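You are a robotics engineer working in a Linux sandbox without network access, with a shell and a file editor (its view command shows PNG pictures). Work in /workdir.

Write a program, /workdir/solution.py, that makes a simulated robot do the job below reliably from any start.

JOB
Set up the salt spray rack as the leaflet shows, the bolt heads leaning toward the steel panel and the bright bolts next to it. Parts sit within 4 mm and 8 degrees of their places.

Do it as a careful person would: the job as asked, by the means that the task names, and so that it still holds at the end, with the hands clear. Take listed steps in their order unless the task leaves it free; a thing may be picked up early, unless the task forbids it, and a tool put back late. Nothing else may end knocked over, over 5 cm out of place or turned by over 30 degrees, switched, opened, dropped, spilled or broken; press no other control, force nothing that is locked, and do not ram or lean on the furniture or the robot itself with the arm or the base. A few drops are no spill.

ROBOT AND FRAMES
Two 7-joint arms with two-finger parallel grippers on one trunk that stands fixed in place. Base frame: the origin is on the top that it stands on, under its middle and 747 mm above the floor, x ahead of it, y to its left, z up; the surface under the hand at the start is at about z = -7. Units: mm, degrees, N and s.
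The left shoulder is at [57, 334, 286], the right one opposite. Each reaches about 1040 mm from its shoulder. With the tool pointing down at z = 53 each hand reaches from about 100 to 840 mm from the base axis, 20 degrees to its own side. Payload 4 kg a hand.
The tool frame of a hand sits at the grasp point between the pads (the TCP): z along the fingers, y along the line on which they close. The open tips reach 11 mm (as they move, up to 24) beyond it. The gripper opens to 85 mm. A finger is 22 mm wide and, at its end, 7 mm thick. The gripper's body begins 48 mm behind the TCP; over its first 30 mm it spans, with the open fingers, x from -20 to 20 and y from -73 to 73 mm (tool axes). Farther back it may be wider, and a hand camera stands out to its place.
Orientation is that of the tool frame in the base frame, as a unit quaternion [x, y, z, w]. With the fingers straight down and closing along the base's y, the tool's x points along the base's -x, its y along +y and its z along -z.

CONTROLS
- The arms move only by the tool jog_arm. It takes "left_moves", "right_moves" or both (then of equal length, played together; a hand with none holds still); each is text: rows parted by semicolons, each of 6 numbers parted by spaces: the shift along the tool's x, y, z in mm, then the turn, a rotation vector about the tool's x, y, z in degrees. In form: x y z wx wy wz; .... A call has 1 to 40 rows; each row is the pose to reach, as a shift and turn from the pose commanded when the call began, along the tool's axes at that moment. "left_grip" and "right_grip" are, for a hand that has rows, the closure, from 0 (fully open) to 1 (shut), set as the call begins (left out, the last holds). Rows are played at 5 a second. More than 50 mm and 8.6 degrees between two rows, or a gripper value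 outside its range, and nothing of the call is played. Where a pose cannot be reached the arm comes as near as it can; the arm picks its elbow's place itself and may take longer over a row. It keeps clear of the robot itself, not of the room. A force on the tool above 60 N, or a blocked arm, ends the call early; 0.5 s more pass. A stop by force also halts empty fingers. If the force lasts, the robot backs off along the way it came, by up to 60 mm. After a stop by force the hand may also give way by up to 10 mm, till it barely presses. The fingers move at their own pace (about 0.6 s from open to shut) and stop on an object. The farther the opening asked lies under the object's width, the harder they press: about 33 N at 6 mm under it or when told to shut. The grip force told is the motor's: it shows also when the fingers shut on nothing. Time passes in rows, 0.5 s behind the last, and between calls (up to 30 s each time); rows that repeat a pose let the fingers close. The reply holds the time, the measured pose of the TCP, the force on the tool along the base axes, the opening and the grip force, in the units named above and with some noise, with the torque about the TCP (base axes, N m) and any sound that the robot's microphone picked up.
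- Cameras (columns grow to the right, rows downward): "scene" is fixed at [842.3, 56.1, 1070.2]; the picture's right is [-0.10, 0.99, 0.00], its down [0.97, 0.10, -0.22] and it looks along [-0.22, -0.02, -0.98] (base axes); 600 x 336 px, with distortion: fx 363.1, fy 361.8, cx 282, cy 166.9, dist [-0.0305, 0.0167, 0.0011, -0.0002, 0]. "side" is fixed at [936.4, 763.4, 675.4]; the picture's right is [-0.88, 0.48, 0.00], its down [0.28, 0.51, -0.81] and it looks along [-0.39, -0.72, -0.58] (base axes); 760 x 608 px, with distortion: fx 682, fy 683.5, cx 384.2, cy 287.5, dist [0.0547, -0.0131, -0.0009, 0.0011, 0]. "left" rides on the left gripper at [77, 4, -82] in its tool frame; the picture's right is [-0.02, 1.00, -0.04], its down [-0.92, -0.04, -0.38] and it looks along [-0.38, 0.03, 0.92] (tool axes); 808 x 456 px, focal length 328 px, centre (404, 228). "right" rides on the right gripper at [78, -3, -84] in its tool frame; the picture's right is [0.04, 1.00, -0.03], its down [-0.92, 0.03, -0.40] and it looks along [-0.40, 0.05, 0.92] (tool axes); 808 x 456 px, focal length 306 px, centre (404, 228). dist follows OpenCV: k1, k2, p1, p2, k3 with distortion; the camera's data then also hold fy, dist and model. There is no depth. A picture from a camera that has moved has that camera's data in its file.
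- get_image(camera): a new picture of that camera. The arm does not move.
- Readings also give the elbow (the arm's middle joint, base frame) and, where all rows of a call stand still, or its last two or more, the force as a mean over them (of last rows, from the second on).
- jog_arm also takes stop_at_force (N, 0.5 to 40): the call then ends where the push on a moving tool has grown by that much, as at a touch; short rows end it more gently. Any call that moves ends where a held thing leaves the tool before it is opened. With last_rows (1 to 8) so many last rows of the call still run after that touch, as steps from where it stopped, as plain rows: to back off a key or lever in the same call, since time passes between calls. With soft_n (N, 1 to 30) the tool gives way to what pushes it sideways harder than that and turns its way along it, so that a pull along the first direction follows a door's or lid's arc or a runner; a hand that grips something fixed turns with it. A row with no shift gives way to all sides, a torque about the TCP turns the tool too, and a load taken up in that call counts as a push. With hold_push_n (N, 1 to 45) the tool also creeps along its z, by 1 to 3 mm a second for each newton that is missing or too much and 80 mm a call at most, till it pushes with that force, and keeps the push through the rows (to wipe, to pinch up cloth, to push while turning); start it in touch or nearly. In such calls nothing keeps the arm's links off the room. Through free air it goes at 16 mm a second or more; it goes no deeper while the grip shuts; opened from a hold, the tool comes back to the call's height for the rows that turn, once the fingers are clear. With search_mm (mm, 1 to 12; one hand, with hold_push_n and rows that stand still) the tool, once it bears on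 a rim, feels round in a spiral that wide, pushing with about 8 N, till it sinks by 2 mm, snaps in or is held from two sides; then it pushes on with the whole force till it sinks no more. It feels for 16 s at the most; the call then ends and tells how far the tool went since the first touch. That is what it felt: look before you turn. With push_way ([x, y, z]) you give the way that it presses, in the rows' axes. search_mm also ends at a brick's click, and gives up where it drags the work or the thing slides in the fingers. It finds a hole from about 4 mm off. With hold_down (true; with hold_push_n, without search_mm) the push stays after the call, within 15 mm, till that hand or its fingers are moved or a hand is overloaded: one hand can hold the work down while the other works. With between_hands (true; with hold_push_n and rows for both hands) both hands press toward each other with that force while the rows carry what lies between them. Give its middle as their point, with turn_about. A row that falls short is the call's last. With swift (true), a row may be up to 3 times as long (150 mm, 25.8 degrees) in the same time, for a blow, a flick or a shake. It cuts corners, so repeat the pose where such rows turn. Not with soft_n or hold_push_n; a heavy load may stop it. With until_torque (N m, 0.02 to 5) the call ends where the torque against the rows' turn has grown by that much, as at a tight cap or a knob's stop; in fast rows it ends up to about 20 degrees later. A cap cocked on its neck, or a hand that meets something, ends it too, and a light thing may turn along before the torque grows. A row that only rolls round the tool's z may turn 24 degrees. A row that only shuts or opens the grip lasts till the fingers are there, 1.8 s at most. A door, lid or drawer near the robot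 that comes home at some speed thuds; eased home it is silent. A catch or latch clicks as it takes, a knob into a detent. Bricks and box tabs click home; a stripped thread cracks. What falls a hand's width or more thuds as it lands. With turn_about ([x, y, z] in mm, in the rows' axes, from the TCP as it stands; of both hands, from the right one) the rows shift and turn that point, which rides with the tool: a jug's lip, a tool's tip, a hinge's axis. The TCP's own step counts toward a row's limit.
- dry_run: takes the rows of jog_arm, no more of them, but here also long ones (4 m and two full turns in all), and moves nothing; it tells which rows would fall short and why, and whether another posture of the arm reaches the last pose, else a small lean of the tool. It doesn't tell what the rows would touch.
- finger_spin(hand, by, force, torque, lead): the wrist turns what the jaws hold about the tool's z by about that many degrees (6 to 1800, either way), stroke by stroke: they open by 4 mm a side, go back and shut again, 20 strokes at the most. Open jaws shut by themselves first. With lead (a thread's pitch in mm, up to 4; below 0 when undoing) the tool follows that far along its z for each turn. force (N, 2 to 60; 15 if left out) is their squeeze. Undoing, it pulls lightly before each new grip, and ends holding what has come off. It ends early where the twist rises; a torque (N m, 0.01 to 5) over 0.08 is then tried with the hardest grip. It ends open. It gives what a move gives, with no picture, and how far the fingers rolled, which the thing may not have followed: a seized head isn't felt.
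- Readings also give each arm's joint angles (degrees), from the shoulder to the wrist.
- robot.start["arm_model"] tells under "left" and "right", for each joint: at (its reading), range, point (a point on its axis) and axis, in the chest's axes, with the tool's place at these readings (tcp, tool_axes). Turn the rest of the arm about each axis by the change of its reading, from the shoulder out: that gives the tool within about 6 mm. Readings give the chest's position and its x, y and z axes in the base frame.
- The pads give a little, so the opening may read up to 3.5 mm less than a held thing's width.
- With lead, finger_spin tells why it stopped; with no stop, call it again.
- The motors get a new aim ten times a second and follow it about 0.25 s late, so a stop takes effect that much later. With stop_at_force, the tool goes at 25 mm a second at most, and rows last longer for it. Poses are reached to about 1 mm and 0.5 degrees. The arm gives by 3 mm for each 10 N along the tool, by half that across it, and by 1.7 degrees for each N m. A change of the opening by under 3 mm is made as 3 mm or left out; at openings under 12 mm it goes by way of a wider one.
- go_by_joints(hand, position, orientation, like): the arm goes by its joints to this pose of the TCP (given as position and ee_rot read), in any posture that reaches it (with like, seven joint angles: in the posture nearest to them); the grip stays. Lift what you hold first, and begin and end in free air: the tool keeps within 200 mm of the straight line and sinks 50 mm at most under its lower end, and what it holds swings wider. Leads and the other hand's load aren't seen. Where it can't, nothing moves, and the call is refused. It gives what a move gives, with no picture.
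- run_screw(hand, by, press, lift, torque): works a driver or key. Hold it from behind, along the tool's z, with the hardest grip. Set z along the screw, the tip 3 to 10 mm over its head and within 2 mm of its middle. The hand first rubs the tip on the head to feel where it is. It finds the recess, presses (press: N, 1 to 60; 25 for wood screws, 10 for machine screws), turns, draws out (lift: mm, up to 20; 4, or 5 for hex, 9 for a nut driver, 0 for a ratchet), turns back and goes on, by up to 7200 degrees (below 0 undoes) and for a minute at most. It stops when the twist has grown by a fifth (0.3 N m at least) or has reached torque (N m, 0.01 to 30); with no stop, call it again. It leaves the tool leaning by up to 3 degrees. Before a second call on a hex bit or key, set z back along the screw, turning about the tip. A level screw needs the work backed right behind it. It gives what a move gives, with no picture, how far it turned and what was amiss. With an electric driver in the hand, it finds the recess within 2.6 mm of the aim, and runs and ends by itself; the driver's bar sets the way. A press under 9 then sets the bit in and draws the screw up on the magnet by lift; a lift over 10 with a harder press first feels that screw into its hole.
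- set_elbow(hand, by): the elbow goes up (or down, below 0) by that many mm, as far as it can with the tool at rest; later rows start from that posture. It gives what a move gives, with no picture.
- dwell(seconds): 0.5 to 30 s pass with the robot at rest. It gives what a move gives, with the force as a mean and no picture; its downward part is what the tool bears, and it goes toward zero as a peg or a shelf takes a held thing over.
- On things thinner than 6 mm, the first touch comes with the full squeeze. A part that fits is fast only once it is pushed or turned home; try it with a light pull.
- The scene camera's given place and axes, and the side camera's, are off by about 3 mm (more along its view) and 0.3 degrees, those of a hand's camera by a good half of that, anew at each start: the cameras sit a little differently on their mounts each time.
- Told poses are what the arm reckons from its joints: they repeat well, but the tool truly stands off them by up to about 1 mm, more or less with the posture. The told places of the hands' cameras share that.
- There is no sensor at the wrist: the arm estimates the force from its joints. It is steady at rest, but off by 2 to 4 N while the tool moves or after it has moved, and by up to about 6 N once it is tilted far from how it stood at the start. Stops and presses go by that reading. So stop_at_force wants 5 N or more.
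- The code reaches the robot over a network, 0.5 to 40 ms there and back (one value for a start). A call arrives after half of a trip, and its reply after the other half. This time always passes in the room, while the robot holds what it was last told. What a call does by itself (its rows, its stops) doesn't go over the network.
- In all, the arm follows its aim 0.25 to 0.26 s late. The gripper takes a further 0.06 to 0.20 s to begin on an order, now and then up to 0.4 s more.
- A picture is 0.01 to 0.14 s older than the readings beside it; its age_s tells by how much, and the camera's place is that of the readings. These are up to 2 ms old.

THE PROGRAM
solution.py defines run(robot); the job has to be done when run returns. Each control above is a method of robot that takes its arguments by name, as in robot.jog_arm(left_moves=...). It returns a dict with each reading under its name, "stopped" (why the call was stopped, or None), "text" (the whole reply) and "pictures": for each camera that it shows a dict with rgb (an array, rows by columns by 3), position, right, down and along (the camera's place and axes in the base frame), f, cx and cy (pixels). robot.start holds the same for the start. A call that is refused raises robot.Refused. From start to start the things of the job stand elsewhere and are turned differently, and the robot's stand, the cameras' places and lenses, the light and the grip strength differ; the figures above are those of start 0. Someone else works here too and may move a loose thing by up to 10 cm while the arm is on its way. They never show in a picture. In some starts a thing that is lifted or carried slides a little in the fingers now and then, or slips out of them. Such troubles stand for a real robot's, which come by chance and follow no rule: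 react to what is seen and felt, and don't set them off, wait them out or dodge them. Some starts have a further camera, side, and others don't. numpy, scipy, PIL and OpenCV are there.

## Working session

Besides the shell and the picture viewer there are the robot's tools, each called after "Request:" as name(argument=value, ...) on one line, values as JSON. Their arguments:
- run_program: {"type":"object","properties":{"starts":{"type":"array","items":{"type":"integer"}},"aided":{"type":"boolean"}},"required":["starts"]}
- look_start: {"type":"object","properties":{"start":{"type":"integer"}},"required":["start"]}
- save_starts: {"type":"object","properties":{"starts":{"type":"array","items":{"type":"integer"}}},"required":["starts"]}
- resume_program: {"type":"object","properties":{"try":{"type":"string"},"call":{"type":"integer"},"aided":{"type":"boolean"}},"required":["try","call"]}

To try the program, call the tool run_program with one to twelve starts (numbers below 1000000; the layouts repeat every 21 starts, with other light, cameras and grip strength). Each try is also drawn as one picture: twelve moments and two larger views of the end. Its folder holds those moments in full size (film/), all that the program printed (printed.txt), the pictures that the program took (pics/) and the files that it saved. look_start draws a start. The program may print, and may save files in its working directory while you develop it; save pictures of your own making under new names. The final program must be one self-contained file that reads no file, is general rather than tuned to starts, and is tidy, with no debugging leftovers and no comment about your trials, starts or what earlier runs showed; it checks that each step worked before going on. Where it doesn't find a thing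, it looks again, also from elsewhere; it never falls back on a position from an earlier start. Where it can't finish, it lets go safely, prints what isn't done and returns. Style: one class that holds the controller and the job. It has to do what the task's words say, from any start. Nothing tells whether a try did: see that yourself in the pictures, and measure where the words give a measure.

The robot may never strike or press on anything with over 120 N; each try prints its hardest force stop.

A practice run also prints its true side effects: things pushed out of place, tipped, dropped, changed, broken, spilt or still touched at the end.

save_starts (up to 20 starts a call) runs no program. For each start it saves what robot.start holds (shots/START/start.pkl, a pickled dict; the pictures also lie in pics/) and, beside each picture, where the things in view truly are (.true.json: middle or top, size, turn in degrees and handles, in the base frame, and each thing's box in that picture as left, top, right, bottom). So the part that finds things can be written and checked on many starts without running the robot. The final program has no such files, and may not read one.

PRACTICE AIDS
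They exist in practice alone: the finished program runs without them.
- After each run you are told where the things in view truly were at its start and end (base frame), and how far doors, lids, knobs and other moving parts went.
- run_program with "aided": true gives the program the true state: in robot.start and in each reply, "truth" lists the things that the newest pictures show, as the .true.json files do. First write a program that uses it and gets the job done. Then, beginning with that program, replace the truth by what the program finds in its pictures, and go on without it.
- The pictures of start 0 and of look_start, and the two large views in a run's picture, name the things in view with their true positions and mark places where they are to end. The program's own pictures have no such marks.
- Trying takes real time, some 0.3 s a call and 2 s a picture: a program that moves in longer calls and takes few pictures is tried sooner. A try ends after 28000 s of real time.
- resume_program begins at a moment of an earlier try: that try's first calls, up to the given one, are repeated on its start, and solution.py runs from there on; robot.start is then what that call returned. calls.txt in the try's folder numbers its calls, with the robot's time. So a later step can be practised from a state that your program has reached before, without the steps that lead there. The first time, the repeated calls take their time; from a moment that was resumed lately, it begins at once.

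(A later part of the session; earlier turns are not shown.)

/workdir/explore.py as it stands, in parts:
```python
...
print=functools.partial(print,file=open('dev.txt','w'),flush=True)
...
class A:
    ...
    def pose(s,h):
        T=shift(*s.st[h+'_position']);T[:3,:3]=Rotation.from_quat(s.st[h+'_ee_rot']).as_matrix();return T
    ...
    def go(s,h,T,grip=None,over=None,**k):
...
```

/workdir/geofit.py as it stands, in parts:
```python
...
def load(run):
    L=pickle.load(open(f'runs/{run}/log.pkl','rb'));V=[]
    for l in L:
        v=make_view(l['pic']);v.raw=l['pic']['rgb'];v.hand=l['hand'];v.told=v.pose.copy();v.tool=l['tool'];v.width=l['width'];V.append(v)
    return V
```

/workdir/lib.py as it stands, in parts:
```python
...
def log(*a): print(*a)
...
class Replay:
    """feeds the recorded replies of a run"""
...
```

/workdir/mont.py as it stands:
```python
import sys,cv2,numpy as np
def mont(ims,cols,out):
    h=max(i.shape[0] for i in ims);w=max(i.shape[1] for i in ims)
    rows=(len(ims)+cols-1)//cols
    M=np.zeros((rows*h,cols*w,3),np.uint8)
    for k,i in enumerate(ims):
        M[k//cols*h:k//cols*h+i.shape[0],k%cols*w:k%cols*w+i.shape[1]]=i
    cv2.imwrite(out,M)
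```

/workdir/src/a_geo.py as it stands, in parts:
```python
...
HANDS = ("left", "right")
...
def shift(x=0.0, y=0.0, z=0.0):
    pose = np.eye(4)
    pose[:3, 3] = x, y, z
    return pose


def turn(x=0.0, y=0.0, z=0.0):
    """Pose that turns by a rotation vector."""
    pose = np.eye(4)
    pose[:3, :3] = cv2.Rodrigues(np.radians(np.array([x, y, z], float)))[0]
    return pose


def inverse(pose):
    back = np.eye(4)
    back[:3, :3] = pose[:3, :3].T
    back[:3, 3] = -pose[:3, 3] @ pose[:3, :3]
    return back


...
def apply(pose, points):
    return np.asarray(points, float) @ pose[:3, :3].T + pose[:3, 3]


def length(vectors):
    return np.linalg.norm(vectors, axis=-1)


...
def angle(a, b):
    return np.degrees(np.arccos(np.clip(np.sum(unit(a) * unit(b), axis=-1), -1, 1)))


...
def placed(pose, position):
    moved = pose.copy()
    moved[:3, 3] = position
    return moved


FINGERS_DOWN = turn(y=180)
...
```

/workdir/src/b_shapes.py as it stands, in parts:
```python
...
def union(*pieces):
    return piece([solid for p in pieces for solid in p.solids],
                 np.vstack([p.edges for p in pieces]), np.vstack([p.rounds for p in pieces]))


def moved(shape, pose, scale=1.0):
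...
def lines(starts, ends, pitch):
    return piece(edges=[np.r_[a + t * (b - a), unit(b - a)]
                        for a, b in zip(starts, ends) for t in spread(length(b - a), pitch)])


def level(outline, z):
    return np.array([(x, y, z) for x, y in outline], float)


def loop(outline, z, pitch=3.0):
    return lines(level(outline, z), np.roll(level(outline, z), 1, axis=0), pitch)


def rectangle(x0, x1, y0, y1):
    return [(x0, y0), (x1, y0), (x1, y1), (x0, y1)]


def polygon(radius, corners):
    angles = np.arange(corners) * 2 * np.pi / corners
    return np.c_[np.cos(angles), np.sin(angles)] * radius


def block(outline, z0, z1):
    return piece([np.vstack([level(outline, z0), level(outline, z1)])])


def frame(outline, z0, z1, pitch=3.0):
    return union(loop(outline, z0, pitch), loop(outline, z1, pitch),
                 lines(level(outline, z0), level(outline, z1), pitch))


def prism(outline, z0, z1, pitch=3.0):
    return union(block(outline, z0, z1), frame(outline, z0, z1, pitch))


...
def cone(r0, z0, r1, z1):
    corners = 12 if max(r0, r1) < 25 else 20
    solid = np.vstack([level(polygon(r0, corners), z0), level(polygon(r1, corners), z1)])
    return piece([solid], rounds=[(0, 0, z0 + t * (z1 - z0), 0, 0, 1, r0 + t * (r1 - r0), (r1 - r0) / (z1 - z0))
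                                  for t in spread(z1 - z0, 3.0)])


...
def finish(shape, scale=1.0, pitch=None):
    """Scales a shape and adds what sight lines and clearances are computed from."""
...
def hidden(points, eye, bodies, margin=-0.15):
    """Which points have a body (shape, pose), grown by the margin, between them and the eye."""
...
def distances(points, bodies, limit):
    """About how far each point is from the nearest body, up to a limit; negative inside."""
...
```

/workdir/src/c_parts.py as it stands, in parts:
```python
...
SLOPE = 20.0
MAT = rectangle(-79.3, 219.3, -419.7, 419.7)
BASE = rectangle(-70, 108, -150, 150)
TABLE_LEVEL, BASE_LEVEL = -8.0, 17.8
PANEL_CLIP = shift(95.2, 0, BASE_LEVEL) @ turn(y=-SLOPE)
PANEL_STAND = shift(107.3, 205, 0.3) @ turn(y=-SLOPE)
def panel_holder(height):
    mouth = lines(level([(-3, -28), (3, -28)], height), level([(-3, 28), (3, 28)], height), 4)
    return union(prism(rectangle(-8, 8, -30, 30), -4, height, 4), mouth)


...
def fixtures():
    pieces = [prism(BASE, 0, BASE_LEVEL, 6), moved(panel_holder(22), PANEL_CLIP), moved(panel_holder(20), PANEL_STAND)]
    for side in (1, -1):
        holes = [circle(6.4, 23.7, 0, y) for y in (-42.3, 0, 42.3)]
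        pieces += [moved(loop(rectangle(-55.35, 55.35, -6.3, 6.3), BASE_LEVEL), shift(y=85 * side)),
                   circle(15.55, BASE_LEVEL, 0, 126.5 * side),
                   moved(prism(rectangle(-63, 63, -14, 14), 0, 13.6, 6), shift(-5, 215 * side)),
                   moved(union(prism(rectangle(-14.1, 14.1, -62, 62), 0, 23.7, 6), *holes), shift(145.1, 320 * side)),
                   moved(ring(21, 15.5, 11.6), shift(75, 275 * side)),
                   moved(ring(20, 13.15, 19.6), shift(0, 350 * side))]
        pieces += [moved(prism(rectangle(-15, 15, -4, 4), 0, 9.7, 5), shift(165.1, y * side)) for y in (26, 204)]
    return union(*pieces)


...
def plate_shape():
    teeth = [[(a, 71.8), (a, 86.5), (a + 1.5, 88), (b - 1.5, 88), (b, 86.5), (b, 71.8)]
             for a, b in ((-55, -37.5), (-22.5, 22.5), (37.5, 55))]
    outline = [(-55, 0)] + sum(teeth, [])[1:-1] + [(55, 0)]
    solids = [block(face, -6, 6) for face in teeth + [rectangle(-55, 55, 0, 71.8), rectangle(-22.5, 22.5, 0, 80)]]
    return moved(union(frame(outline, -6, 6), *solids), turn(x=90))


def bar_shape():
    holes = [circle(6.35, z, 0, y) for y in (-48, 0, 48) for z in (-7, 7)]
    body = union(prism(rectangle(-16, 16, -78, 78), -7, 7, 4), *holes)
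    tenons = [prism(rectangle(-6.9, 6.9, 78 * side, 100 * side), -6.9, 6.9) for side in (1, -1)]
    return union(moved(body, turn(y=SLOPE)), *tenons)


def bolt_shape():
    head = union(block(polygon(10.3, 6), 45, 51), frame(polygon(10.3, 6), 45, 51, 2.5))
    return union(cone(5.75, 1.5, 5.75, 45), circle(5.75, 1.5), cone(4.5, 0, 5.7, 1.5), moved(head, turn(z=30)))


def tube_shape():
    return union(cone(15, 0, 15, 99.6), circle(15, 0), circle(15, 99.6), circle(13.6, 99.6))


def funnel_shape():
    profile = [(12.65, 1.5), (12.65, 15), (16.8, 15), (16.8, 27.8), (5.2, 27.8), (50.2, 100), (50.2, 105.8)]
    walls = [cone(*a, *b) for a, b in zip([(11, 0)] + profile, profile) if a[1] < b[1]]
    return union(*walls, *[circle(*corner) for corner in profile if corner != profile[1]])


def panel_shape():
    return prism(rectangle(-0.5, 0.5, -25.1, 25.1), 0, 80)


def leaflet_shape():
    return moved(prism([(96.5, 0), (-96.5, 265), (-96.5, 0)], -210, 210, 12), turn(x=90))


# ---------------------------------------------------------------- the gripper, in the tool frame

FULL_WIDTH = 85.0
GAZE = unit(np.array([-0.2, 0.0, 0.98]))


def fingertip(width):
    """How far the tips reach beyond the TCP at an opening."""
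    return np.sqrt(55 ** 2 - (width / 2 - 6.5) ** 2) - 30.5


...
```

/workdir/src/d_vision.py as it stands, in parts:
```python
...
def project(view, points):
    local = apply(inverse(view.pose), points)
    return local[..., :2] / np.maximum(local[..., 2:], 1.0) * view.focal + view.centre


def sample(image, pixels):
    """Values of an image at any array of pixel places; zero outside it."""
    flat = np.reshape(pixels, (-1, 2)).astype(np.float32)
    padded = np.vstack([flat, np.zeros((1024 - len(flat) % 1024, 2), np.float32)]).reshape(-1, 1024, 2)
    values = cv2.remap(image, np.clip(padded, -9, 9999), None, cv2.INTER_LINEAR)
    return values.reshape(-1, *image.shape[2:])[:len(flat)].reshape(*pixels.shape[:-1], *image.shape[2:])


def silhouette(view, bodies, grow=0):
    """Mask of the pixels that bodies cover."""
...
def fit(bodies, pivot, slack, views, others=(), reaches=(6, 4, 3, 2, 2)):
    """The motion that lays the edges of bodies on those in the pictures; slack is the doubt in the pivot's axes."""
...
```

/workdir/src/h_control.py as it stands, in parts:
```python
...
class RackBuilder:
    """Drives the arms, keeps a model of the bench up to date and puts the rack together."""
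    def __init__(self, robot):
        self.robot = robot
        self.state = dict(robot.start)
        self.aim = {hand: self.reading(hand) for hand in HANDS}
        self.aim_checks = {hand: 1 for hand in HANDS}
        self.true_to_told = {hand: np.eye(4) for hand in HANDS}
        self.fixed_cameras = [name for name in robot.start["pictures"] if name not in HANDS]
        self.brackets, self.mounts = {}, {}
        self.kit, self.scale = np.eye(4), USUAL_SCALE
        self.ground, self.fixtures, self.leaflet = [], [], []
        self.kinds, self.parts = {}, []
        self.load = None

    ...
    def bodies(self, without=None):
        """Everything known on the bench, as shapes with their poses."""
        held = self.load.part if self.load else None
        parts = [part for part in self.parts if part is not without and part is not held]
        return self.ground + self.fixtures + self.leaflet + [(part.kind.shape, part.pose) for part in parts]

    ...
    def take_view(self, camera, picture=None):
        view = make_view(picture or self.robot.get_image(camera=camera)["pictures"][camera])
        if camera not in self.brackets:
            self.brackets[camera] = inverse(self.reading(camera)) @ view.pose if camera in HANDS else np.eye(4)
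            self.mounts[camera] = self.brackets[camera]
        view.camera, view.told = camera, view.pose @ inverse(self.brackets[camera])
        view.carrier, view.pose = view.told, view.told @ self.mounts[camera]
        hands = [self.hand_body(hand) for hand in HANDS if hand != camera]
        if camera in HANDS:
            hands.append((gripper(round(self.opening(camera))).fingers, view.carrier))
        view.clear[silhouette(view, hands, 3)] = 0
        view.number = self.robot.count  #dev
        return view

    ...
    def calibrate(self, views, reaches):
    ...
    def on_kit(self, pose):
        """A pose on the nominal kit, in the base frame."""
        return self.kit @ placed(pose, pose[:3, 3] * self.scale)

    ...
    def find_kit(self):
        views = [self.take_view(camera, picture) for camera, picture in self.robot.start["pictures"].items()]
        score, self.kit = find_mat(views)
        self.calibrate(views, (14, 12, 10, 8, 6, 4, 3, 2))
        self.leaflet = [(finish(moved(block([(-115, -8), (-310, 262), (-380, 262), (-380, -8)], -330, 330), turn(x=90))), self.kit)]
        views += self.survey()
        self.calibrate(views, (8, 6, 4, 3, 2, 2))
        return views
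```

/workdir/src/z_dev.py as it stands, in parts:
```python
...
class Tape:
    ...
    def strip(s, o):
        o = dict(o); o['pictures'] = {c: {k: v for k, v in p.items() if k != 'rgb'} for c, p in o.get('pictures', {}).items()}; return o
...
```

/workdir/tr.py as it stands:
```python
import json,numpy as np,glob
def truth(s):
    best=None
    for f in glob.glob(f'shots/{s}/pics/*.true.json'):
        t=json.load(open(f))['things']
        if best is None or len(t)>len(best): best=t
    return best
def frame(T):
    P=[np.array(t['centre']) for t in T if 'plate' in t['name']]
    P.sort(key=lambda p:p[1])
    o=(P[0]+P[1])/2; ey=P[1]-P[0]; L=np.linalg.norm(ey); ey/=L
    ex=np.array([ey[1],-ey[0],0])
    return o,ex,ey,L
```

View /workdir/v/a.png

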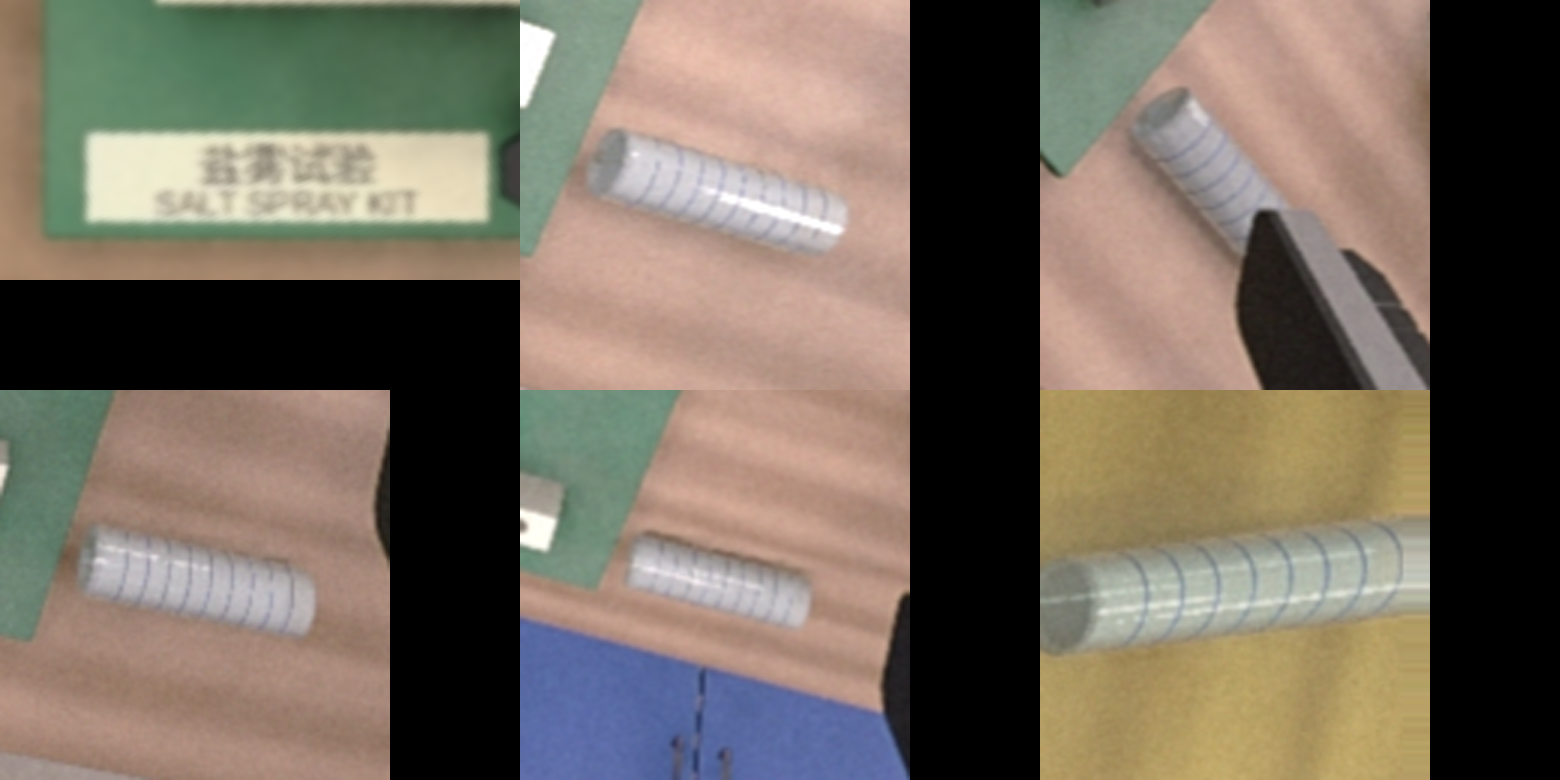

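```bash
cd /workdir && python3 - <<'EOF'
s=open('src/c_parts.py').read()
s=s.replace('''    pieces = [prism(BASE, 0, BASE_LEVEL, 6), moved(panel_holder(22), PANEL_CLIP), moved(panel_holder(20), PANEL_STAND)]
''','''    label = block(rectangle(193, 215.5, -408.5, -308), -1, 0.1)
    pieces = [prism(BASE, 0, BASE_LEVEL, 6), label,
              moved(panel_holder(22), PANEL_CLIP), moved(panel_holder(20), PANEL_STAND)]
''')
open('src/c_parts.py','w').write(s)
EOF
cat > src/e_kinds.py <<'EOF'


# ---------------------------------------------------------------- what each kind of part is like

def grasps(spot, width, depth, pitches, cost=0.0):
    """Tool poses on a part. At no pitch the tool lies along the spot's axes, with its tips a depth past it."""
    return [Record(tool=spot @ turn(y=pitch) @ shift(z=depth - fingertip(width)), width=width,
                   cost=cost + (pitch / 40) ** 2) for pitch in pitches]


def spins(step):
    return [turn(z=yaw) for yaw in range(0, 360, step)]


def probes(colour, starts, ends, pitch):
    return [(colour, point) for point in lines(np.array(starts, float), np.array(ends, float), pitch).edges[:, :3]]


def part_kinds(scale):
    """The kinds of parts at the kit's size.

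    probes: points inside the part with the colour seen there; rests: the ways that it stands or lies;
    alike: poses that colours can't tell apart; twins: turns that leave it the same;
    entry: how deep it goes into its seat; drop: how far above its seat it may be let go.
    """
    def at(x=0.0, y=0.0, z=0.0):
        return shift(x * scale, y * scale, z * scale)

    def kind(name, shape, points, rests, twins, grips, entry, drop, alike=(np.eye(4),)):
        shape = finish(shape, scale, pitch=8)
        return Record(name=name, shape=shape, probes=[(colour, point * scale) for colour, point in points],
                      middle=(shape.low.min(axis=0) + shape.high.max(axis=0)) / 2, rests=rests, twins=twins,
                      alike=alike, grasps=sorted(grips, key=lambda grasp: grasp.cost), entry=entry * scale, drop=drop)

    def lying(*tilts, span=360):
        return [turn(z=yaw) @ tilt for tilt in tilts for yaw in range(0, span, 10)]

    upright, across, slants = [np.eye(4)], turn(z=90) @ FINGERS_DOWN, (0, -15, 15, -30, 30, -45, 45, -60, 60)
    slope = turn(y=SLOPE)
    plate = kind("plate", plate_shape(),
                 probes("pale", [(-60, 0, z) for z in (20, 45, 68)], [(60, 0, z) for z in (20, 45, 68)], 24),
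                 lying(turn(x=90)) + lying(np.eye(4), span=180), spins(180),
                 grasps(at(z=78) @ FINGERS_DOWN, 12 * scale, 14, slants[:7]), 14, 1)
    bar = kind("bar", bar_shape(), probes("orange", [(0, -105, 0)], [(0, 105, 0)], 15),
               lying(inverse(slope), span=180), [np.eye(4), turn(y=180)],
               [grasp for spin in spins(180) for grasp in grasps(slope @ spin @ across, 32 * scale, 5.5, slants[:5])],
               16, 2, [turn(y=roll) @ slope @ spin @ inverse(slope) for roll in (0, -25, 25, 90) for spin in spins(180)])
    bolts = [kind(name, bolt_shape(), probes(colour, [(0, 0, 0), (0, 0, 44)], [(0, 0, 44), (0, 0, 52)], 5),
                  upright + lying(turn(y=86)), spins(60), grasps(at(z=48.5) @ across, 18 * scale, 3, slants), 45, 12,
                  spins(20)[:3]) for name, colour in (("black bolt", "dark"), ("bright bolt", "pale"))]
    panel = kind("panel", panel_shape(),
                 probes("pale", [(0, y, 0) for y in (-18, 18)], [(0, y, 80) for y in (-18, 18)], 16),
                 lying(turn(y=90), span=180), spins(180), grasps(at(z=70) @ across, 1.0, 12, slants[:7]), 15, 1)
    tube = kind("tube", tube_shape(),
                probes("pale", level(polygon(9, 3), 0), level(polygon(9, 3), 100), 16), upright + lying(turn(y=90), span=180),
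                spins(15), grasps(at(z=84) @ across, 30 * scale, 10, slants), 14, 2)
    funnel = kind("funnel", funnel_shape(),
                  probes("red", [(0, 0, 2)], [(0, 0, 28)], 5)
                  + probes("pale", level(polygon(6, 6), 45), level(polygon(48, 6), 110), 35),
                  upright + lying(turn(y=70), turn(y=35)), spins(15),
                  grasps(at(y=49.4, z=105.8) @ FINGERS_DOWN, 1.5, 5, (0,)), 15, 3)
    leaflet = kind("leaflet", moved(leaflet_shape(), np.eye(4), 1 / scale),
                   probes("pale", [(x, -225, 132 - 1.37 * x) for x in (85, 40, -20)],
                          [(x, 225, 132 - 1.37 * x) for x in (85, 40, -20)], 50),
                   [turn(z=yaw) for yaw in range(-16, 17, 2)], upright, [], 0, 0)
    return {each.name: each for each in (leaflet, plate, panel, funnel, bar, tube, *bolts)}
EOF
cat > src/f_detect.py <<'EOF'


# ---------------------------------------------------------------- finding parts

def tint(rgb):
    """Redness, blueness and lightness on a log scale."""
    red, green, blue = np.moveaxis(np.log(rgb + 4), -1, 0)
    return np.stack([red - green, blue - green, green], -1)


def colour_map(view, colour):
    """How much each pixel has a colour, measured against the grey of the base."""
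    red, blue, light = np.moveaxis(tint(view.rgb) - view.grey, -1, 0)
    tests = {"pale": [(0.1 - np.abs(red + 0.02)) / 0.06, (0.15 - np.abs(blue + 0.05)) / 0.08, (light + 1.0) / 0.3],
             "dark": [(-0.65 - light) / 0.3, (0.25 - np.abs(red)) / 0.1, (0.3 - np.abs(blue)) / 0.1],
             "orange": [(red - 0.36) / 0.1, (-0.35 - blue) / 0.2],
             "red": [(red - 0.5) / 0.15, (blue + 0.5) / 0.2]}
    return np.clip(np.min(tests[colour], axis=0) + 0.5, 0, 1).astype(np.float32)


def colour_evidence(views, kind, known):
    """A function that tells how well the views agree that points have a colour which no known body explains."""
    maps = {}
    for k, view in enumerate(views):
        taken = silhouette(view, known, 1)
        for colour in {colour for colour, _ in kind.probes}:
            seen = colour_map(view, colour)
            weight = view.clear * np.where(taken, 0 if colour == "pale" else 0.5 * seen, 1)
            weight = weight * (1.0 if view.camera in HANDS else 0.4)
            maps[k, colour] = np.dstack([seen * weight, weight]).astype(np.float32)

    def evidence(colour, points):
        total = sum(sample(maps[k, colour], project(view, points)) for k, view in enumerate(views))
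        return total[..., 0] / (total[..., 1] + 0.5)
    return evidence


def likely_poses(kind, evidence, bench, kit):
    """Poses, the likeliest first, in which a part could rest on a grid of bench points."""
    pitch, layers = length(bench[1, 0, :2] - bench[0, 0, :2]), {}
    rests = [shift(*-apply(rest, kind.middle)[:2], -apply(rest, kind.shape.corners)[:, 2].min()) @ rest
             for rest in kind.rests]
    scores = np.zeros((len(rests), *bench.shape[:2]), np.float32)
    for score, rest in zip(scores, rests):
        for colour, point in kind.probes:
            i, j, k = np.round(apply(rest, point) / (pitch, pitch, 6)).astype(int)
            if (colour, k) not in layers:
                layers[colour, k] = evidence(colour, bench + 6 * k * Z)
            score += np.roll(layers[colour, k], (-i, -j), axis=(0, 1)) / len(kind.probes)
    peaks = []
    for tilt in {round(rest[2, 2], 2) for rest in rests}:
        members = [k for k, rest in enumerate(rests) if round(rest[2, 2], 2) == tilt]
        best = scores[members].max(axis=0)
        best -= 0.6 * cv2.GaussianBlur(best, (0, 0), 30 / pitch)
        for i, j in np.argwhere((best > 0.12) & (best == cv2.dilate(best, np.ones((7, 7))))):
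            rest = rests[members[scores[members, i, j].argmax()]]
            peaks.append((best[i, j], placed(kit, bench[i, j]) @ rest))
    return [pose for _, pose in sorted(peaks, key=lambda peak: -peak[0])]


def best_views(kind, pose, views, others, count=6):
    points = apply(pose, [point for _, point in kind.probes])

    def worth(view):
        seen = (sample(view.clear, project(view, points)) > 0) & ~hidden(points, view.pose[:3, 3], others)
        return seen.mean() * view.focal / length(points.mean(axis=0) - view.pose[:3, 3])
    return sorted(views, key=worth, reverse=True)[:count]


def fit_loose(kind, pose, views, others):
    """Fits a part that lies about at a pose, in the best of its look-alike poses."""
    def fit_from(start, slack, reaches):
        return fit([(kind.shape, start)], shift(*apply(start, kind.middle)), slack, views, others, reaches)

    views = best_views(kind, pose, views, others)
    tries = [fit_from(pose @ alike, (6, 6, 4, 6, 6, 8), (9, 7, 5, 3)) for alike in kind.alike]
    return fit_from(max(tries, key=lambda found: found.match).pose, (3, 3, 3, 5, 5, 8), (4, 3, 2, 2))
EOF
cat >> src/h_control.py <<'EOF'

    def balance_colours(self, views):
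        base = apply(self.kit, np.array(list(product(range(-60, 80, 6), range(-140, 141, 6), [BASE_LEVEL]))) * self.scale)
        for camera in {view.camera for view in views}:
            seen = [sample(view.rgb, pixels)[sample(view.clear, pixels) > 0]
                    for view in views if view.camera == camera for pixels in [project(view, base)]]
            if sum(map(len, seen)):
                self.greys[camera][:] = np.median(tint(np.vstack(seen)), axis=0)

    def bench(self):
        """A grid of points on whatever a part could lie on: table, mat or base."""
        x, y = np.meshgrid(np.arange(-400, 340, 4), np.arange(-660, 660, 4), indexing="ij")
        z = np.full(x.shape, TABLE_LEVEL)
        for ((x0, y0), _, (x1, y1), _), height in ((MAT, 0), (BASE, BASE_LEVEL)):
            z[(x0 < x) & (x < x1) & (y0 < y) & (y < y1)] = height
        return apply(self.kit, np.dstack([x, y, z]) * self.scale)

    def detect(self, kind, count, views, hints=()):
        """Poses of up to so many parts of a kind, besides those already known."""
        known = self.bodies()
        evidence = colour_evidence(views, kind, known[len(self.ground):])
        core, found = np.array([point for _, point in kind.probes]), []

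        def consider(starts):
            for start in starts:
                if sum(quality > 0.55 for quality, _ in found) >= count:
                    return True
                result = fit_loose(kind, start, views, known)
                colour = np.mean([evidence(name, apply(result.pose, point)) for name, point in kind.probes])
                buried = np.mean(distances(apply(result.pose, core), known, 5) < -1)
                quality = result.match * min(1, 0.5 + colour) * (buried < 0.5)
                log('   cand', kind.name, apply(start, kind.middle).round(), apply(result.pose, kind.middle).round(), 'tilt', round(angle(result.pose[:3, 2], Z)), result.match, result.counts.sum(), colour, buried, quality)  #dev
                rivals = [k for k, (_, pose) in enumerate(found)
                          if np.mean(distances(apply(result.pose, core), [(kind.shape, pose)], 9) < 3) > 0.2]
                if quality > max([found[k][0] for k in rivals], default=0.36):
                    found[:] = [each for k, each in enumerate(found) if k not in rivals] + [(quality, result.pose)]
            return sum(quality > 0.45 for quality, _ in found) >= count

        if not consider(hints):
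            consider(likely_poses(kind, evidence, self.bench(), self.kit)[:4 + 4 * count])
        return [pose for _, pose in sorted(found, key=lambda each: -each[0])[:count]]
EOF
python3 - <<'EOF'
s=open('/workdir/src/h_control.py').read()
s=s.replace("self.brackets, self.mounts = {}, {}","self.brackets, self.mounts, self.greys = {}, {}, {}")
s=s.replace("            self.mounts[camera] = self.brackets[camera]\n","            self.mounts[camera], self.greys[camera] = self.brackets[camera], tint(np.full(3, 140.0))\n")
s=s.replace("        view.camera, view.told = camera, view.pose @ inverse(self.brackets[camera])\n","        view.camera, view.grey, view.told = camera, self.greys[camera], view.pose @ inverse(self.brackets[camera])\n")
s=s.replace("        self.calibrate(views, (8, 6, 4, 3, 2, 2))\n","        self.calibrate(views, (8, 6, 4, 3, 2, 2))\n        self.balance_colours(views)\n")
open('/workdir/src/h_control.py','w').write(s)
EOF
cat > t4.py <<'EOF'
from lib import *
import lib
for st in map(int,sys.argv[2:]):
    r=Replay(f'007_start{st}');b=RackBuilder(r);lib.log=lambda*a:0
    V=b.find_kit();b.leaflet=[];t0=time.time();b.kinds=part_kinds(b.scale);T=tr.truth(st);C=[];lib.log=lambda*a:C.append(a)
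    out=[]
    for n,c in dict(zip(b.kinds,(1,2,1,2,2,2,3,3))).items():
        k=b.kinds[n];C.clear();t=time.time()
        hints={'plate':[shift(-5,215,3),shift(-5,-215,3)],'panel':[shift(110.7,205,6.2)@turn(y=-20)]}.get(n,[])
        P=b.detect(k,c,V,[b.on_kit(h) for h in hints]);o=f'{n}[{len(C)} {time.time()-t:.0f}s]'
        tt=[t for t in T if all(w in t['name'] for w in n.split())]
        for p in P:
            b.parts.append(Record(kind=k,pose=p));m=apply(p,k.middle);q=max(a[-1] for a in C if length(a[3]-m)<1)
            if tt: t=min(tt,key=lambda t:length(m-t['centre']));o+=f" {length(m-t['centre']):.1f}/{angle(p[:3,2],Z):.0f}:{t['tilt']} q{q:.2f}"
        o+=' MISSING'*(len(P)<c)+' f%.2f'%max([a[-1] for a in C if min([length(a[3]-t['centre']) for t in tt],default=0)>8],default=0);out.append(o)
        if n in sys.argv[1]:
            for a in C: log(*a)
    print(st,' | '.join(out));pickle.dump((b.kit,b.scale,V,b.parts),open(f'/tmp/sv{st}.pkl','wb'))
EOF
(python3 t4.py x 0 2 10 13 > /tmp/a.txt & python3 t4.py x 15 18 20 > /tmp/b.txt; wait; cat /tmp/a.txt /tmp/b.txt)
```

```text
0 leaflet[1 0s] 20.4/6:0 q0.76 f0.76 | plate[2 0s] 1.6/0:0 q0.74 0.9/0:0 q0.71 f0.00 | panel[1 0s] 2.5/22:20 q0.47 f0.00 | funnel[2 1s] 0.4/0:0 q0.83 2.0/70:70 q0.72 f0.00 | bar[3 1s] 1.5/1:0 q0.80 1.1/0:0 q0.78 f0.17 | tube[2 1s] 1.0/0:0 q0.70 1.3/0:0 q0.69 f0.00 | black bolt[7 1s] 1.2/0:0 q0.80 0.1/0:0 q0.75 1.3/1:0 q0.65 f0.34 | bright bolt[16 2s] 1.6/0:0 q0.70 351.8/85:0 q0.41 524.4/83:0 q0.37 f0.41
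2 leaflet[1 0s] 19.6/6:0 q0.75 f0.75 | plate[2 0s] 15.1/0:0 q0.80 14.7/0:0 q0.75 f0.80 | panel[1 0s] 13.1/19:20 q0.53 f0.53 | funnel[2 1s] 70.4/0:70 q0.80 3.6/0:0 q0.72 f0.80 | bar[2 1s] 18.0/1:0 q0.83 9.7/1:0 q0.82 f0.83 | tube[2 0s] 3.5/0:0 q0.72 31.4/0:0 q0.70 f0.70 | black bolt[3 1s] 46.9/0:0 q0.71 46.3/2:0 q0.70 14.6/0:0 q0.66 f0.71 | bright bolt[16 2s] 1.4/1:0 q0.60 423.4/13:0 q0.38 MISSING f0.38
10 leaflet[8 1s] MISSING f0.00 | plate[2 0s] 0.7/0:0 q0.71 0.5/0:0 q0.68 f0.00 | panel[1 0s] 0.8/19:20 q0.52 f0.00 | funnel[2 1s] 0.7/0:0 q0.79 0.9/0:0 q0.77 f0.00 | bar[2 1s] 0.7/4:3 q0.80 0.7/1:0 q0.79 f0.00 | tube[2 0s] 0.9/89:90 q0.66 0.8/0:0 q0.64 f0.00 | black bolt[4 1s] 0.7/1:0 q0.79 0.8/1:0 q0.77 0.7/3:0 q0.67 f0.00 | bright bolt[16 2s] 0.2/1:0 q0.63 0.5/1:0 q0.61 2.6/5:0 q0.48 f0.35
13 leaflet[1 0s] 20.6/6:0 q0.72 f0.72 | plate[2 0s] 0.8/0:0 q0.73 1.0/0:0 q0.71 f0.00 | panel[9 1s] 1.8/21:20 q0.44 f0.35 | funnel[2 1s] 0.9/0:0 q0.83 1.5/70:70 q0.69 f0.00 | bar[2 1s] 1.4/12:12 q0.86 2.0/1:0 q0.82 f0.00 | tube[2 0s] 0.2/0:0 q0.70 5.1/90:90 q0.56 f0.00 | black bolt[4 1s] 0.6/0:0 q0.79 1.1/1:0 q0.73 0.7/0:0 q0.64 f0.30 | bright bolt[3 1s] 0.3/1:0 q0.64 1.0/0:0 q0.59 0.8/1:0 q0.58 f0.00
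15 leaflet[1 0s] 19.5/6:0 q0.69 f0.69 | plate[2 0s] 0.9/0:0 q0.76 0.7/0:0 q0.68 f0.00 | panel[9 1s] 1.1/21:20 q0.44 f0.40 | funnel[2 1s] 1.6/2:0 q0.79 0.5/0:0 q0.71 f0.00 | bar[2 1s] 0.6/2:1 q0.85 0.8/0:0 q0.84 f0.00 | tube[4 1s] 1.2/0:0 q0.73 0.8/0:0 q0.72 f0.29 | black bolt[8 1s] 0.8/0:0 q0.80 0.6/1:0 q0.73 0.7/1:0 q0.72 f0.26 | bright bolt[16 2s] 0.8/1:0 q0.59 0.9/1:0 q0.58 343.1/6:0 q0.49 f0.49
18 leaflet[1 0s] f0.00 | plate[2 0s] 0.3/0:0 q0.79 1.2/0:0 q0.75 f0.00 | panel[1 0s] 0.9/19:20 q0.48 f0.00 | funnel[2 1s] 1.0/0:0 q0.87 0.8/0:0 q0.83 f0.00 | bar[2 1s] 0.2/28:29 q0.87 0.6/1:0 q0.80 f0.00 | tube[2 0s] 0.6/0:0 q0.82 1.7/0:0 q0.79 f0.00 | black bolt[4 1s] 0.5/0:0 q0.74 0.8/2:0 q0.69 0.6/86:86 q0.69 f0.40 | bright bolt[16 2s] 1.0/0:0 q0.58 0.6/1:0 q0.54 0.9/1:0 q0.53 f0.46
20 leaflet[1 0s] 13.3/3:0 q0.63 f0.63 | plate[2 0s] 1.4/0:0 q0.77 0.9/0:0 q0.77 f0.00 | panel[1 0s] 0.5/19:20 q0.53 f0.00 | funnel[3 1s] 1.0/0:0 q0.82 1.3/75:75 q0.65 f0.25 | bar[2 1s] 1.1/1:0 q0.84 0.7/25:26 q0.83 f0.00 | tube[2 0s] 0.9/0:0 q0.70 1.1/0:0 q0.65 f0.00 | black bolt[3 1s] 1.7/0:0 q0.76 1.5/0:0 q0.76 0.9/0:0 q0.63 f0.00 | bright bolt[16 2s] 0.9/2:0 q0.48 503.3/104:0 q0.37 MISSING f0.37
```

```bash
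cd /workdir && cat > t5.py <<'EOF'
from lib import *
ims=[]
for st,c in((0,[598,-266,28]),(0,[616,330,28]),(2,[758,-151,37]),(15,[646,170,33]),(20,[318,292,31])):
    K,s,V,P=pickle.load(open(f'/tmp/sv{st}.pkl','rb'));k=part_kinds(s)['bright bolt'];known=[(finish(fixtures(),s),K)]+[(p.kind.shape,p.pose) for p in P if p.kind.name!='bright bolt']
    pose=shift(*c)@shift(*-k.middle);ev=colour_evidence(V,k,known);f=fit_loose(k,pose,V,known)
    print(st,ev('pale',apply(pose,[p for _,p in k.probes])),f.match,f.hits,f.counts)
    for v in best_views(k,pose,V,known,4):
        p=project(v,np.array(c,float));m=colour_map(v,'pale');t=silhouette(v,known,1)
        for im in (v.rgb[...,::-1].astype(np.uint8),(np.dstack([m,m*~t,t*.5])*255).astype(np.uint8)):
            ims.append(cv2.resize(cv2.getRectSubPix(im,(64,64),tuple(p)),None,fx=2.5,fy=2.5))
mont(ims,8,'v/a.png')
EOF
python3 t5.py; python3 t4.py leaflet 10 | head -8
```

```text
0 [0.   0.   0.   0.   0.   0.   0.   0.42 0.67 0.87] 0.5974842767295597 [31 29 31 32 33 34] [52 44 50 54 56 57]
0 [0.   0.   0.   0.   0.   0.   0.   0.   0.54 0.84] 0.6487341772151899 [17 36 41 36 41 34] [36 54 54 55 58 54]
2 [0.   0.   0.   0.   0.   0.   0.   0.   0.   0.43] 0.5555555555555556 [31 28 36 31 29 25] [51 49 56 63 55 45]
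15 [0.   0.   0.   0.   0.   0.   0.   0.   0.   0.24] 0.6366459627329193 [43 26 37 29 35 35] [54 36 57 59 57 54]
20 [0.   0.   0.   0.   0.   0.   0.   0.24 0.8  0.8 ] 0.6024844720496895 [23 32 30 45 32 32] [44 55 57 56 49 56]
   cand leaflet [205. -30. 132.] [204. -19. 130.] tilt 4 0.341 227 0.687 0.0 0.341
   cand leaflet [193.  -8. 132.] [201. -14. 140.] tilt 9 0.317 257 0.702 0.0 0.317
   cand leaflet [615.  77. 138.] [614.  79. 132.] tilt 3 0.123 320 0.421 0.0 0.113
   cand leaflet [614. 100. 138.] [617. 100. 140.] tilt 1 0.216 398 0.507 0.0 0.216
   cand leaflet [204. -76. 132.] [207. -80. 141.] tilt 11 0.274 327 0.632 0.037 0.274
   cand leaflet [617.  50. 138.] [619.  56. 136.] tilt 0 0.217 387 0.509 0.0 0.217
   cand leaflet [613. 119. 138.] [617. 109. 139.] tilt 0 0.185 394 0.497 0.0 0.185
   cand leaflet [612. 145. 138.] [616. 145. 139.] tilt 1 0.155 434 0.513 0.0 0.155Exception ignored on flushing sys.stdout:
BrokenPipeError: [Errno 32] Broken pipe
```

View /workdir/v/a.png

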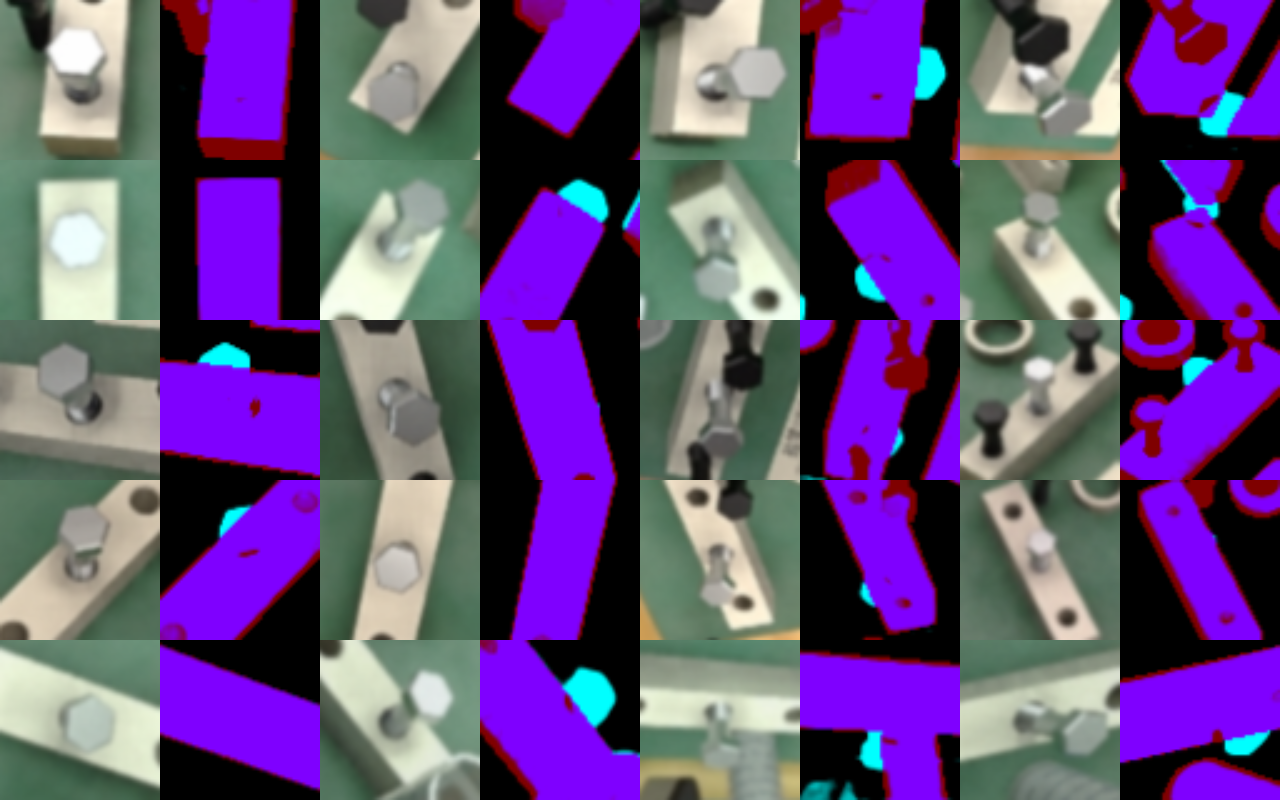

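```bash
cd /workdir && python3 - <<'EOF'
def sub(f,*pairs):
    s=open(f).read()
    for a,b in zip(pairs[::2],pairs[1::2]):
        assert s.count(a)==1,(f,a,s.count(a)); s=s.replace(a,b)
    open(f,'w').write(s)
open('ed.py','w').write('''def sub(f,*pairs):
    f='/workdir/src/'+f+'.py';s=open(f).read()
    for a,b in zip(pairs[::2],pairs[1::2]):
        assert s.count(a)==1,(f,a,s.count(a)); s=s.replace(a,b)
    open(f,'w').write(s)
def put(f,name,text):
    """replace a def (top-level or method) by text"""
    import re
    f='/workdir/src/'+f+'.py';s=open(f).read()
    m=re.search(r'^( *)def '+name+r'\\(',s,re.M);ind=len(m.group(1))
    e=re.compile(r'\\n+(?= {0,%d}\\S)'%ind).search(s,m.end());e=e.start()+1 if e else len(s)
    open(f,'w').write(s[:m.start()]+text.strip('\\n')+'\\n'+s[e:] if text else s[:m.start()]+s[e:].lstrip('\\n'))
''')
from ed import *
put('c_parts','panel_shape','''
def panel_shape():
    sheet = rectangle(-25.2, 25.2, 0, 80)
    return moved(union(block(sheet, -0.2, 0.2), loop(sheet, 0)), turn(z=90) @ turn(x=90))
''')
put('c_parts','leaflet_shape','''
def leaflet_shape():
    return moved(prism([(96.5, 0), (-55, 262), (-96.5, 0)], -210, 210, 12), turn(x=90))


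def robot_posts():
    """The trunk and the two columns that carry the arms, in the base frame."""
    column = union(cone(62, 0, 62, 360), block(rectangle(-65, 65, -65, 65), -10, 15))
    return finish(union(cone(55, -10, 55, 80), cone(35, 80, 35, 400), *[moved(column, shift(60, y)) for y in (330, -330)]))
''')
sub('e_kinds',
'''    alike: poses that colours can't tell apart; twins: turns that leave it the same;
''','''    homes: its holders on the mat; alike: poses that colours can't tell apart; twins: turns that leave it the same;
''',
'def kind(name, shape, points, rests, twins,','def kind(name, shape, points, homes, rests, twins,',
'rests=rests, twins=twins,','homes=homes, rests=rests, twins=twins,',
"                 lying(turn(x=90)) +","                 [at(-5, y, 3) for y in (215, -215)], lying(turn(x=90)) +",
"               lying(inverse(slope), span=180)","               [], lying(inverse(slope), span=180)",
"                  upright + lying(turn(y=86))","                  [at(145.1, y + hole, 3) for y in (320, -320) for hole in (-42.3, 0, 42.3)],\n                  upright + lying(turn(y=86))",
"                 lying(turn(y=90), span=180), spins(180)","                 [at(110.7, 205, 6.2) @ inverse(slope)], lying(turn(y=90), span=180), spins(180)",
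"16), upright + lying(turn(y=90), span=180)","16), [], upright + lying(turn(y=90), span=180)",
"                  upright + lying(turn(y=70)","                  [], upright + lying(turn(y=70)",
"                   [turn(z=yaw) for yaw in range(-16","                   [], [turn(z=yaw) for yaw in range(-16")
put('f_detect','colour_map','''
def has_colour(view, rgb, colour):
    """How much pixels have a colour, measured against the grey of the base."""
    red, blue, light = np.moveaxis(tint(rgb) - view.grey, -1, 0)
    tests = {"pale": [(0.1 - np.abs(red + 0.02)) / 0.06, (0.15 - np.abs(blue + 0.05)) / 0.08, (light + 0.9) / 0.3],
             "dark": [(-0.65 - light) / 0.3, (0.25 - np.abs(red)) / 0.1, (0.3 - np.abs(blue)) / 0.1],
             "orange": [(red - 0.36) / 0.1, (-0.35 - blue) / 0.2],
             "red": [(red - 0.5) / 0.15, (blue + 0.5) / 0.2]}
    return np.clip(np.min(tests[colour], axis=0) + 0.5, 0, 1).astype(np.float32)


def colour_match(kind, pose, views, others):
    """The share of a part's unhidden probes that show the right colour."""
    points, votes = apply(pose, [point for _, point in kind.probes]), []
    for view in views:
        pixels = project(view, points)
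        seen = (sample(view.clear, pixels) > 0) & ~hidden(points, view.pose[:3, 3], others)
        rgb = sample(view.rgb, pixels[seen])
        votes += list(np.max([has_colour(view, rgb, colour) for colour in dict(kind.probes)], axis=0))
    return sum(votes) / max(len(votes), 1)
''')
sub('f_detect',"for colour in {colour for colour, _ in kind.probes}:\n            seen = colour_map(view, colour)","for colour in dict(kind.probes):\n            seen = has_colour(view, view.rgb, colour)",
"return total[..., 0] / (total[..., 1] + 0.5)","return (total[..., 0] + 0.1) / (total[..., 1] + 0.5)",
'''    return fit_from(max(tries, key=lambda found: found.match).pose, (3, 3, 3, 5, 5, 8), (4, 3, 2, 2))
''','''    found = fit_from(max(tries, key=lambda each: each.match).pose, (3, 3, 3, 5, 5, 8), (4, 3, 2, 2))
    found.quality = found.match * min(colour_match(kind, found.pose, views, others) / 0.5, 1)
    return found
''')
put('h_control','detect','''
    def detect(self, kind, count, views, near=None, radius=np.inf):
        """Poses of up to so many parts of a kind, besides those already known."""
        known, found = self.bodies(), []
        core = np.array([point for _, point in kind.probes])

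        def consider(starts):
            starts = [start for start in starts if near is None or length((start[:3, 3] - near)[:2]) < radius]
            for start in starts[:5 + 3 * count]:
                if sum(each.quality > SURE_MATCH for each in found) >= count:
                    break
                result = fit_loose(kind, start, views, known)
                points = apply(result.pose, core)
                log('   cand', kind.name, apply(start, kind.middle).round(), apply(result.pose, kind.middle).round(), 'tilt', round(angle(result.pose[:3, 2], Z)), result.match, result.counts.sum(), np.mean(distances(points, known, 5) < -1), result.quality)  #dev
                rivals = [each for each in found if np.mean(distances(points, [(kind.shape, each.pose)], 9) < 3) > 0.2]
                if (np.mean(distances(points, known, 5) < -1) < 0.55
                        and result.quality > max([each.quality for each in rivals], default=FAIR_MATCH)):
                    found[:] = [each for each in found if all(each is not rival for rival in rivals)] + [result]

        consider([self.kit @ home for home in kind.homes])
        if sum(each.quality > SURE_MATCH for each in found) < count:
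            consider(likely_poses(kind, colour_evidence(views, kind, known[len(self.ground):]), self.bench(), self.kit))
        return [each.pose for each in sorted(found, key=lambda each: -each.quality)[:count]]
''')
sub('h_control',"        return self.ground + self.fixtures + self.leaflet + [(part.kind.shape, part.pose) for part in parts]",
"        return self.ground + self.fixtures + self.posts + self.leaflet + [(part.kind.shape, part.pose) for part in parts]",
"        self.kinds, self.parts = {}, []\n","        self.posts = [(robot_posts(), np.eye(4))]\n        self.kinds, self.parts = {}, []\n")
sub('f_detect',"finding parts\n\n","finding parts\n\nFAIR_MATCH, SURE_MATCH = 0.42, 0.55\n\n\n")
s=open('t4.py').read()
s=s.replace("P=b.detect(k,c,V,[b.on_kit(h) for h in hints])","P=b.detect(k,c,V,*((b.on_kit(shift(-250))[:3,3],220) if n=='leaflet' else ()))")
s=s.replace("""o+=f" {length(m-t['centre']):.1f}/{angle(p[:3,2],Z):.0f}:{t['tilt']} q{q:.2f}\"""","""o+=f" {length(m-t['centre']):.0f}:{q:.2f}\"""")
open('t4.py','w').write(s)
EOF
(python3 t4.py x 0 2 10 13 > /tmp/a.txt & python3 t4.py "bright bolt" 15 18 20 > /tmp/b.txt; wait; cat /tmp/a.txt; awk '!/cand/ || $NF>0.36' /tmp/b.txt)
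```

```text
0 leaflet[1 0s] 2:0.86 f0.00 | plate[2 0s] 2:0.74 1:0.71 f0.00 | panel[1 0s] 2:0.61 f0.00 | funnel[2 1s] 0:0.83 2:0.72 f0.00 | bar[3 1s] 1:0.80 1:0.78 f0.17 | tube[2 1s] 1:0.70 1:0.69 f0.00 | black bolt[8 1s] 1:0.80 0:0.75 1:0.65 f0.03 | bright bolt[7 1s] 2:0.70 1:0.65 2:0.60 f0.22
2 leaflet[1 0s] 3:0.85 f0.00 | plate[2 0s] 15:0.80 15:0.75 f0.80 | panel[1 0s] 13:0.72 f0.72 | funnel[2 1s] 70:0.80 4:0.72 f0.80 | bar[2 1s] 18:0.83 10:0.82 f0.83 | tube[2 1s] 4:0.72 31:0.70 f0.70 | black bolt[7 1s] 47:0.71 46:0.70 15:0.66 f0.71 | bright bolt[7 1s] 22:0.64 95:0.60 1:0.59 f0.64
10 leaflet[1 0s] f0.00 | plate[2 0s] 1:0.71 1:0.68 f0.00 | panel[1 0s] 1:0.75 f0.00 | funnel[2 1s] 1:0.79 1:0.77 f0.00 | bar[2 1s] 1:0.80 1:0.79 f0.00 | tube[2 1s] 1:0.66 1:0.64 f0.00 | black bolt[9 1s] 1:0.79 1:0.77 1:0.67 f0.04 | bright bolt[20 3s] 0:0.63 1:0.60 3:0.48 f0.24
13 leaflet[1 0s] 3:0.83 f0.00 | plate[2 0s] 1:0.73 1:0.71 f0.00 | panel[1 0s] 2:0.65 f0.00 | funnel[2 1s] 1:0.83 2:0.69 f0.00 | bar[2 1s] 1:0.86 2:0.82 f0.00 | tube[2 1s] 0:0.70 5:0.56 f0.00 | black bolt[8 1s] 1:0.79 1:0.73 1:0.64 f0.11 | bright bolt[9 1s] 0:0.64 1:0.59 1:0.58 f0.22
   cand bright bolt [646. 170.  32.] [646. 170.  34.] tilt 4 0.632 318 0.4 0.632
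   cand bright bolt [ 241. -272.   30.] [ 242. -271.   30.] tilt 1 0.595 407 0.0 0.595
   cand bright bolt [ 221. -295.   30.] [ 218. -294.   30.] tilt 1 0.58 438 0.0 0.58
15 leaflet[1 0s] 3:0.84 f0.00 | plate[2 0s] 1:0.76 1:0.68 f0.00 | panel[1 0s] 2:0.68 f0.00 | funnel[2 1s] 2:0.79 0:0.71 f0.00 | bar[2 1s] 1:0.85 1:0.84 f0.00 | tube[2 1s] 1:0.73 1:0.72 f0.00 | black bolt[15 2s] 1:0.80 1:0.73 1:0.72 f0.13 | bright bolt[8 1s] 1:0.63 1:0.59 1:0.58 f0.26
   cand bright bolt [ 549. -259.   31.] [ 550. -263.   31.] tilt 2 0.522 365 0.0 0.522
   cand bright bolt [ 597. -189.   31.] [ 603. -190.   32.] tilt 1 0.535 337 0.0 0.535
   cand bright bolt [590. 516.  23.] [592. 514.  33.] tilt 0 0.585 426 0.0 0.585
18 leaflet[1 0s] f0.00 | plate[2 0s] 0:0.79 1:0.75 f0.00 | panel[1 0s] 1:0.76 f0.00 | funnel[2 1s] 1:0.87 1:0.83 f0.00 | bar[2 1s] 0:0.87 1:0.80 f0.00 | tube[2 0s] 1:0.82 2:0.79 f0.00 | black bolt[9 1s] 0:0.74 1:0.70 1:0.69 f0.07 | bright bolt[20 2s] 1:0.58 1:0.54 1:0.52 f0.20
   cand bright bolt [318. 292.  30.] [319. 292.  30.] tilt 3 0.602 317 0.4 0.602
   cand bright bolt [ 780. -195.   31.] [ 777. -193.   33.] tilt 7 0.499 334 0.4 0.499
   cand bright bolt [720. -64.  27.] [720. -67.  28.] tilt 2 0.481 465 0.0 0.481
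20 leaflet[1 0s] 4:0.88 f0.00 | plate[2 0s] 1:0.77 1:0.77 f0.00 | panel[1 0s] 1:0.63 f0.00 | funnel[3 1s] 1:0.82 1:0.65 f0.25 | bar[2 1s] 1:0.84 1:0.83 f0.00 | tube[2 0s] 1:0.70 1:0.65 f0.00 | black bolt[8 1s] 2:0.76 2:0.76 1:0.63 f0.04 | bright bolt[20 2s] 1:0.60 4:0.50 1:0.48 f0.35
```

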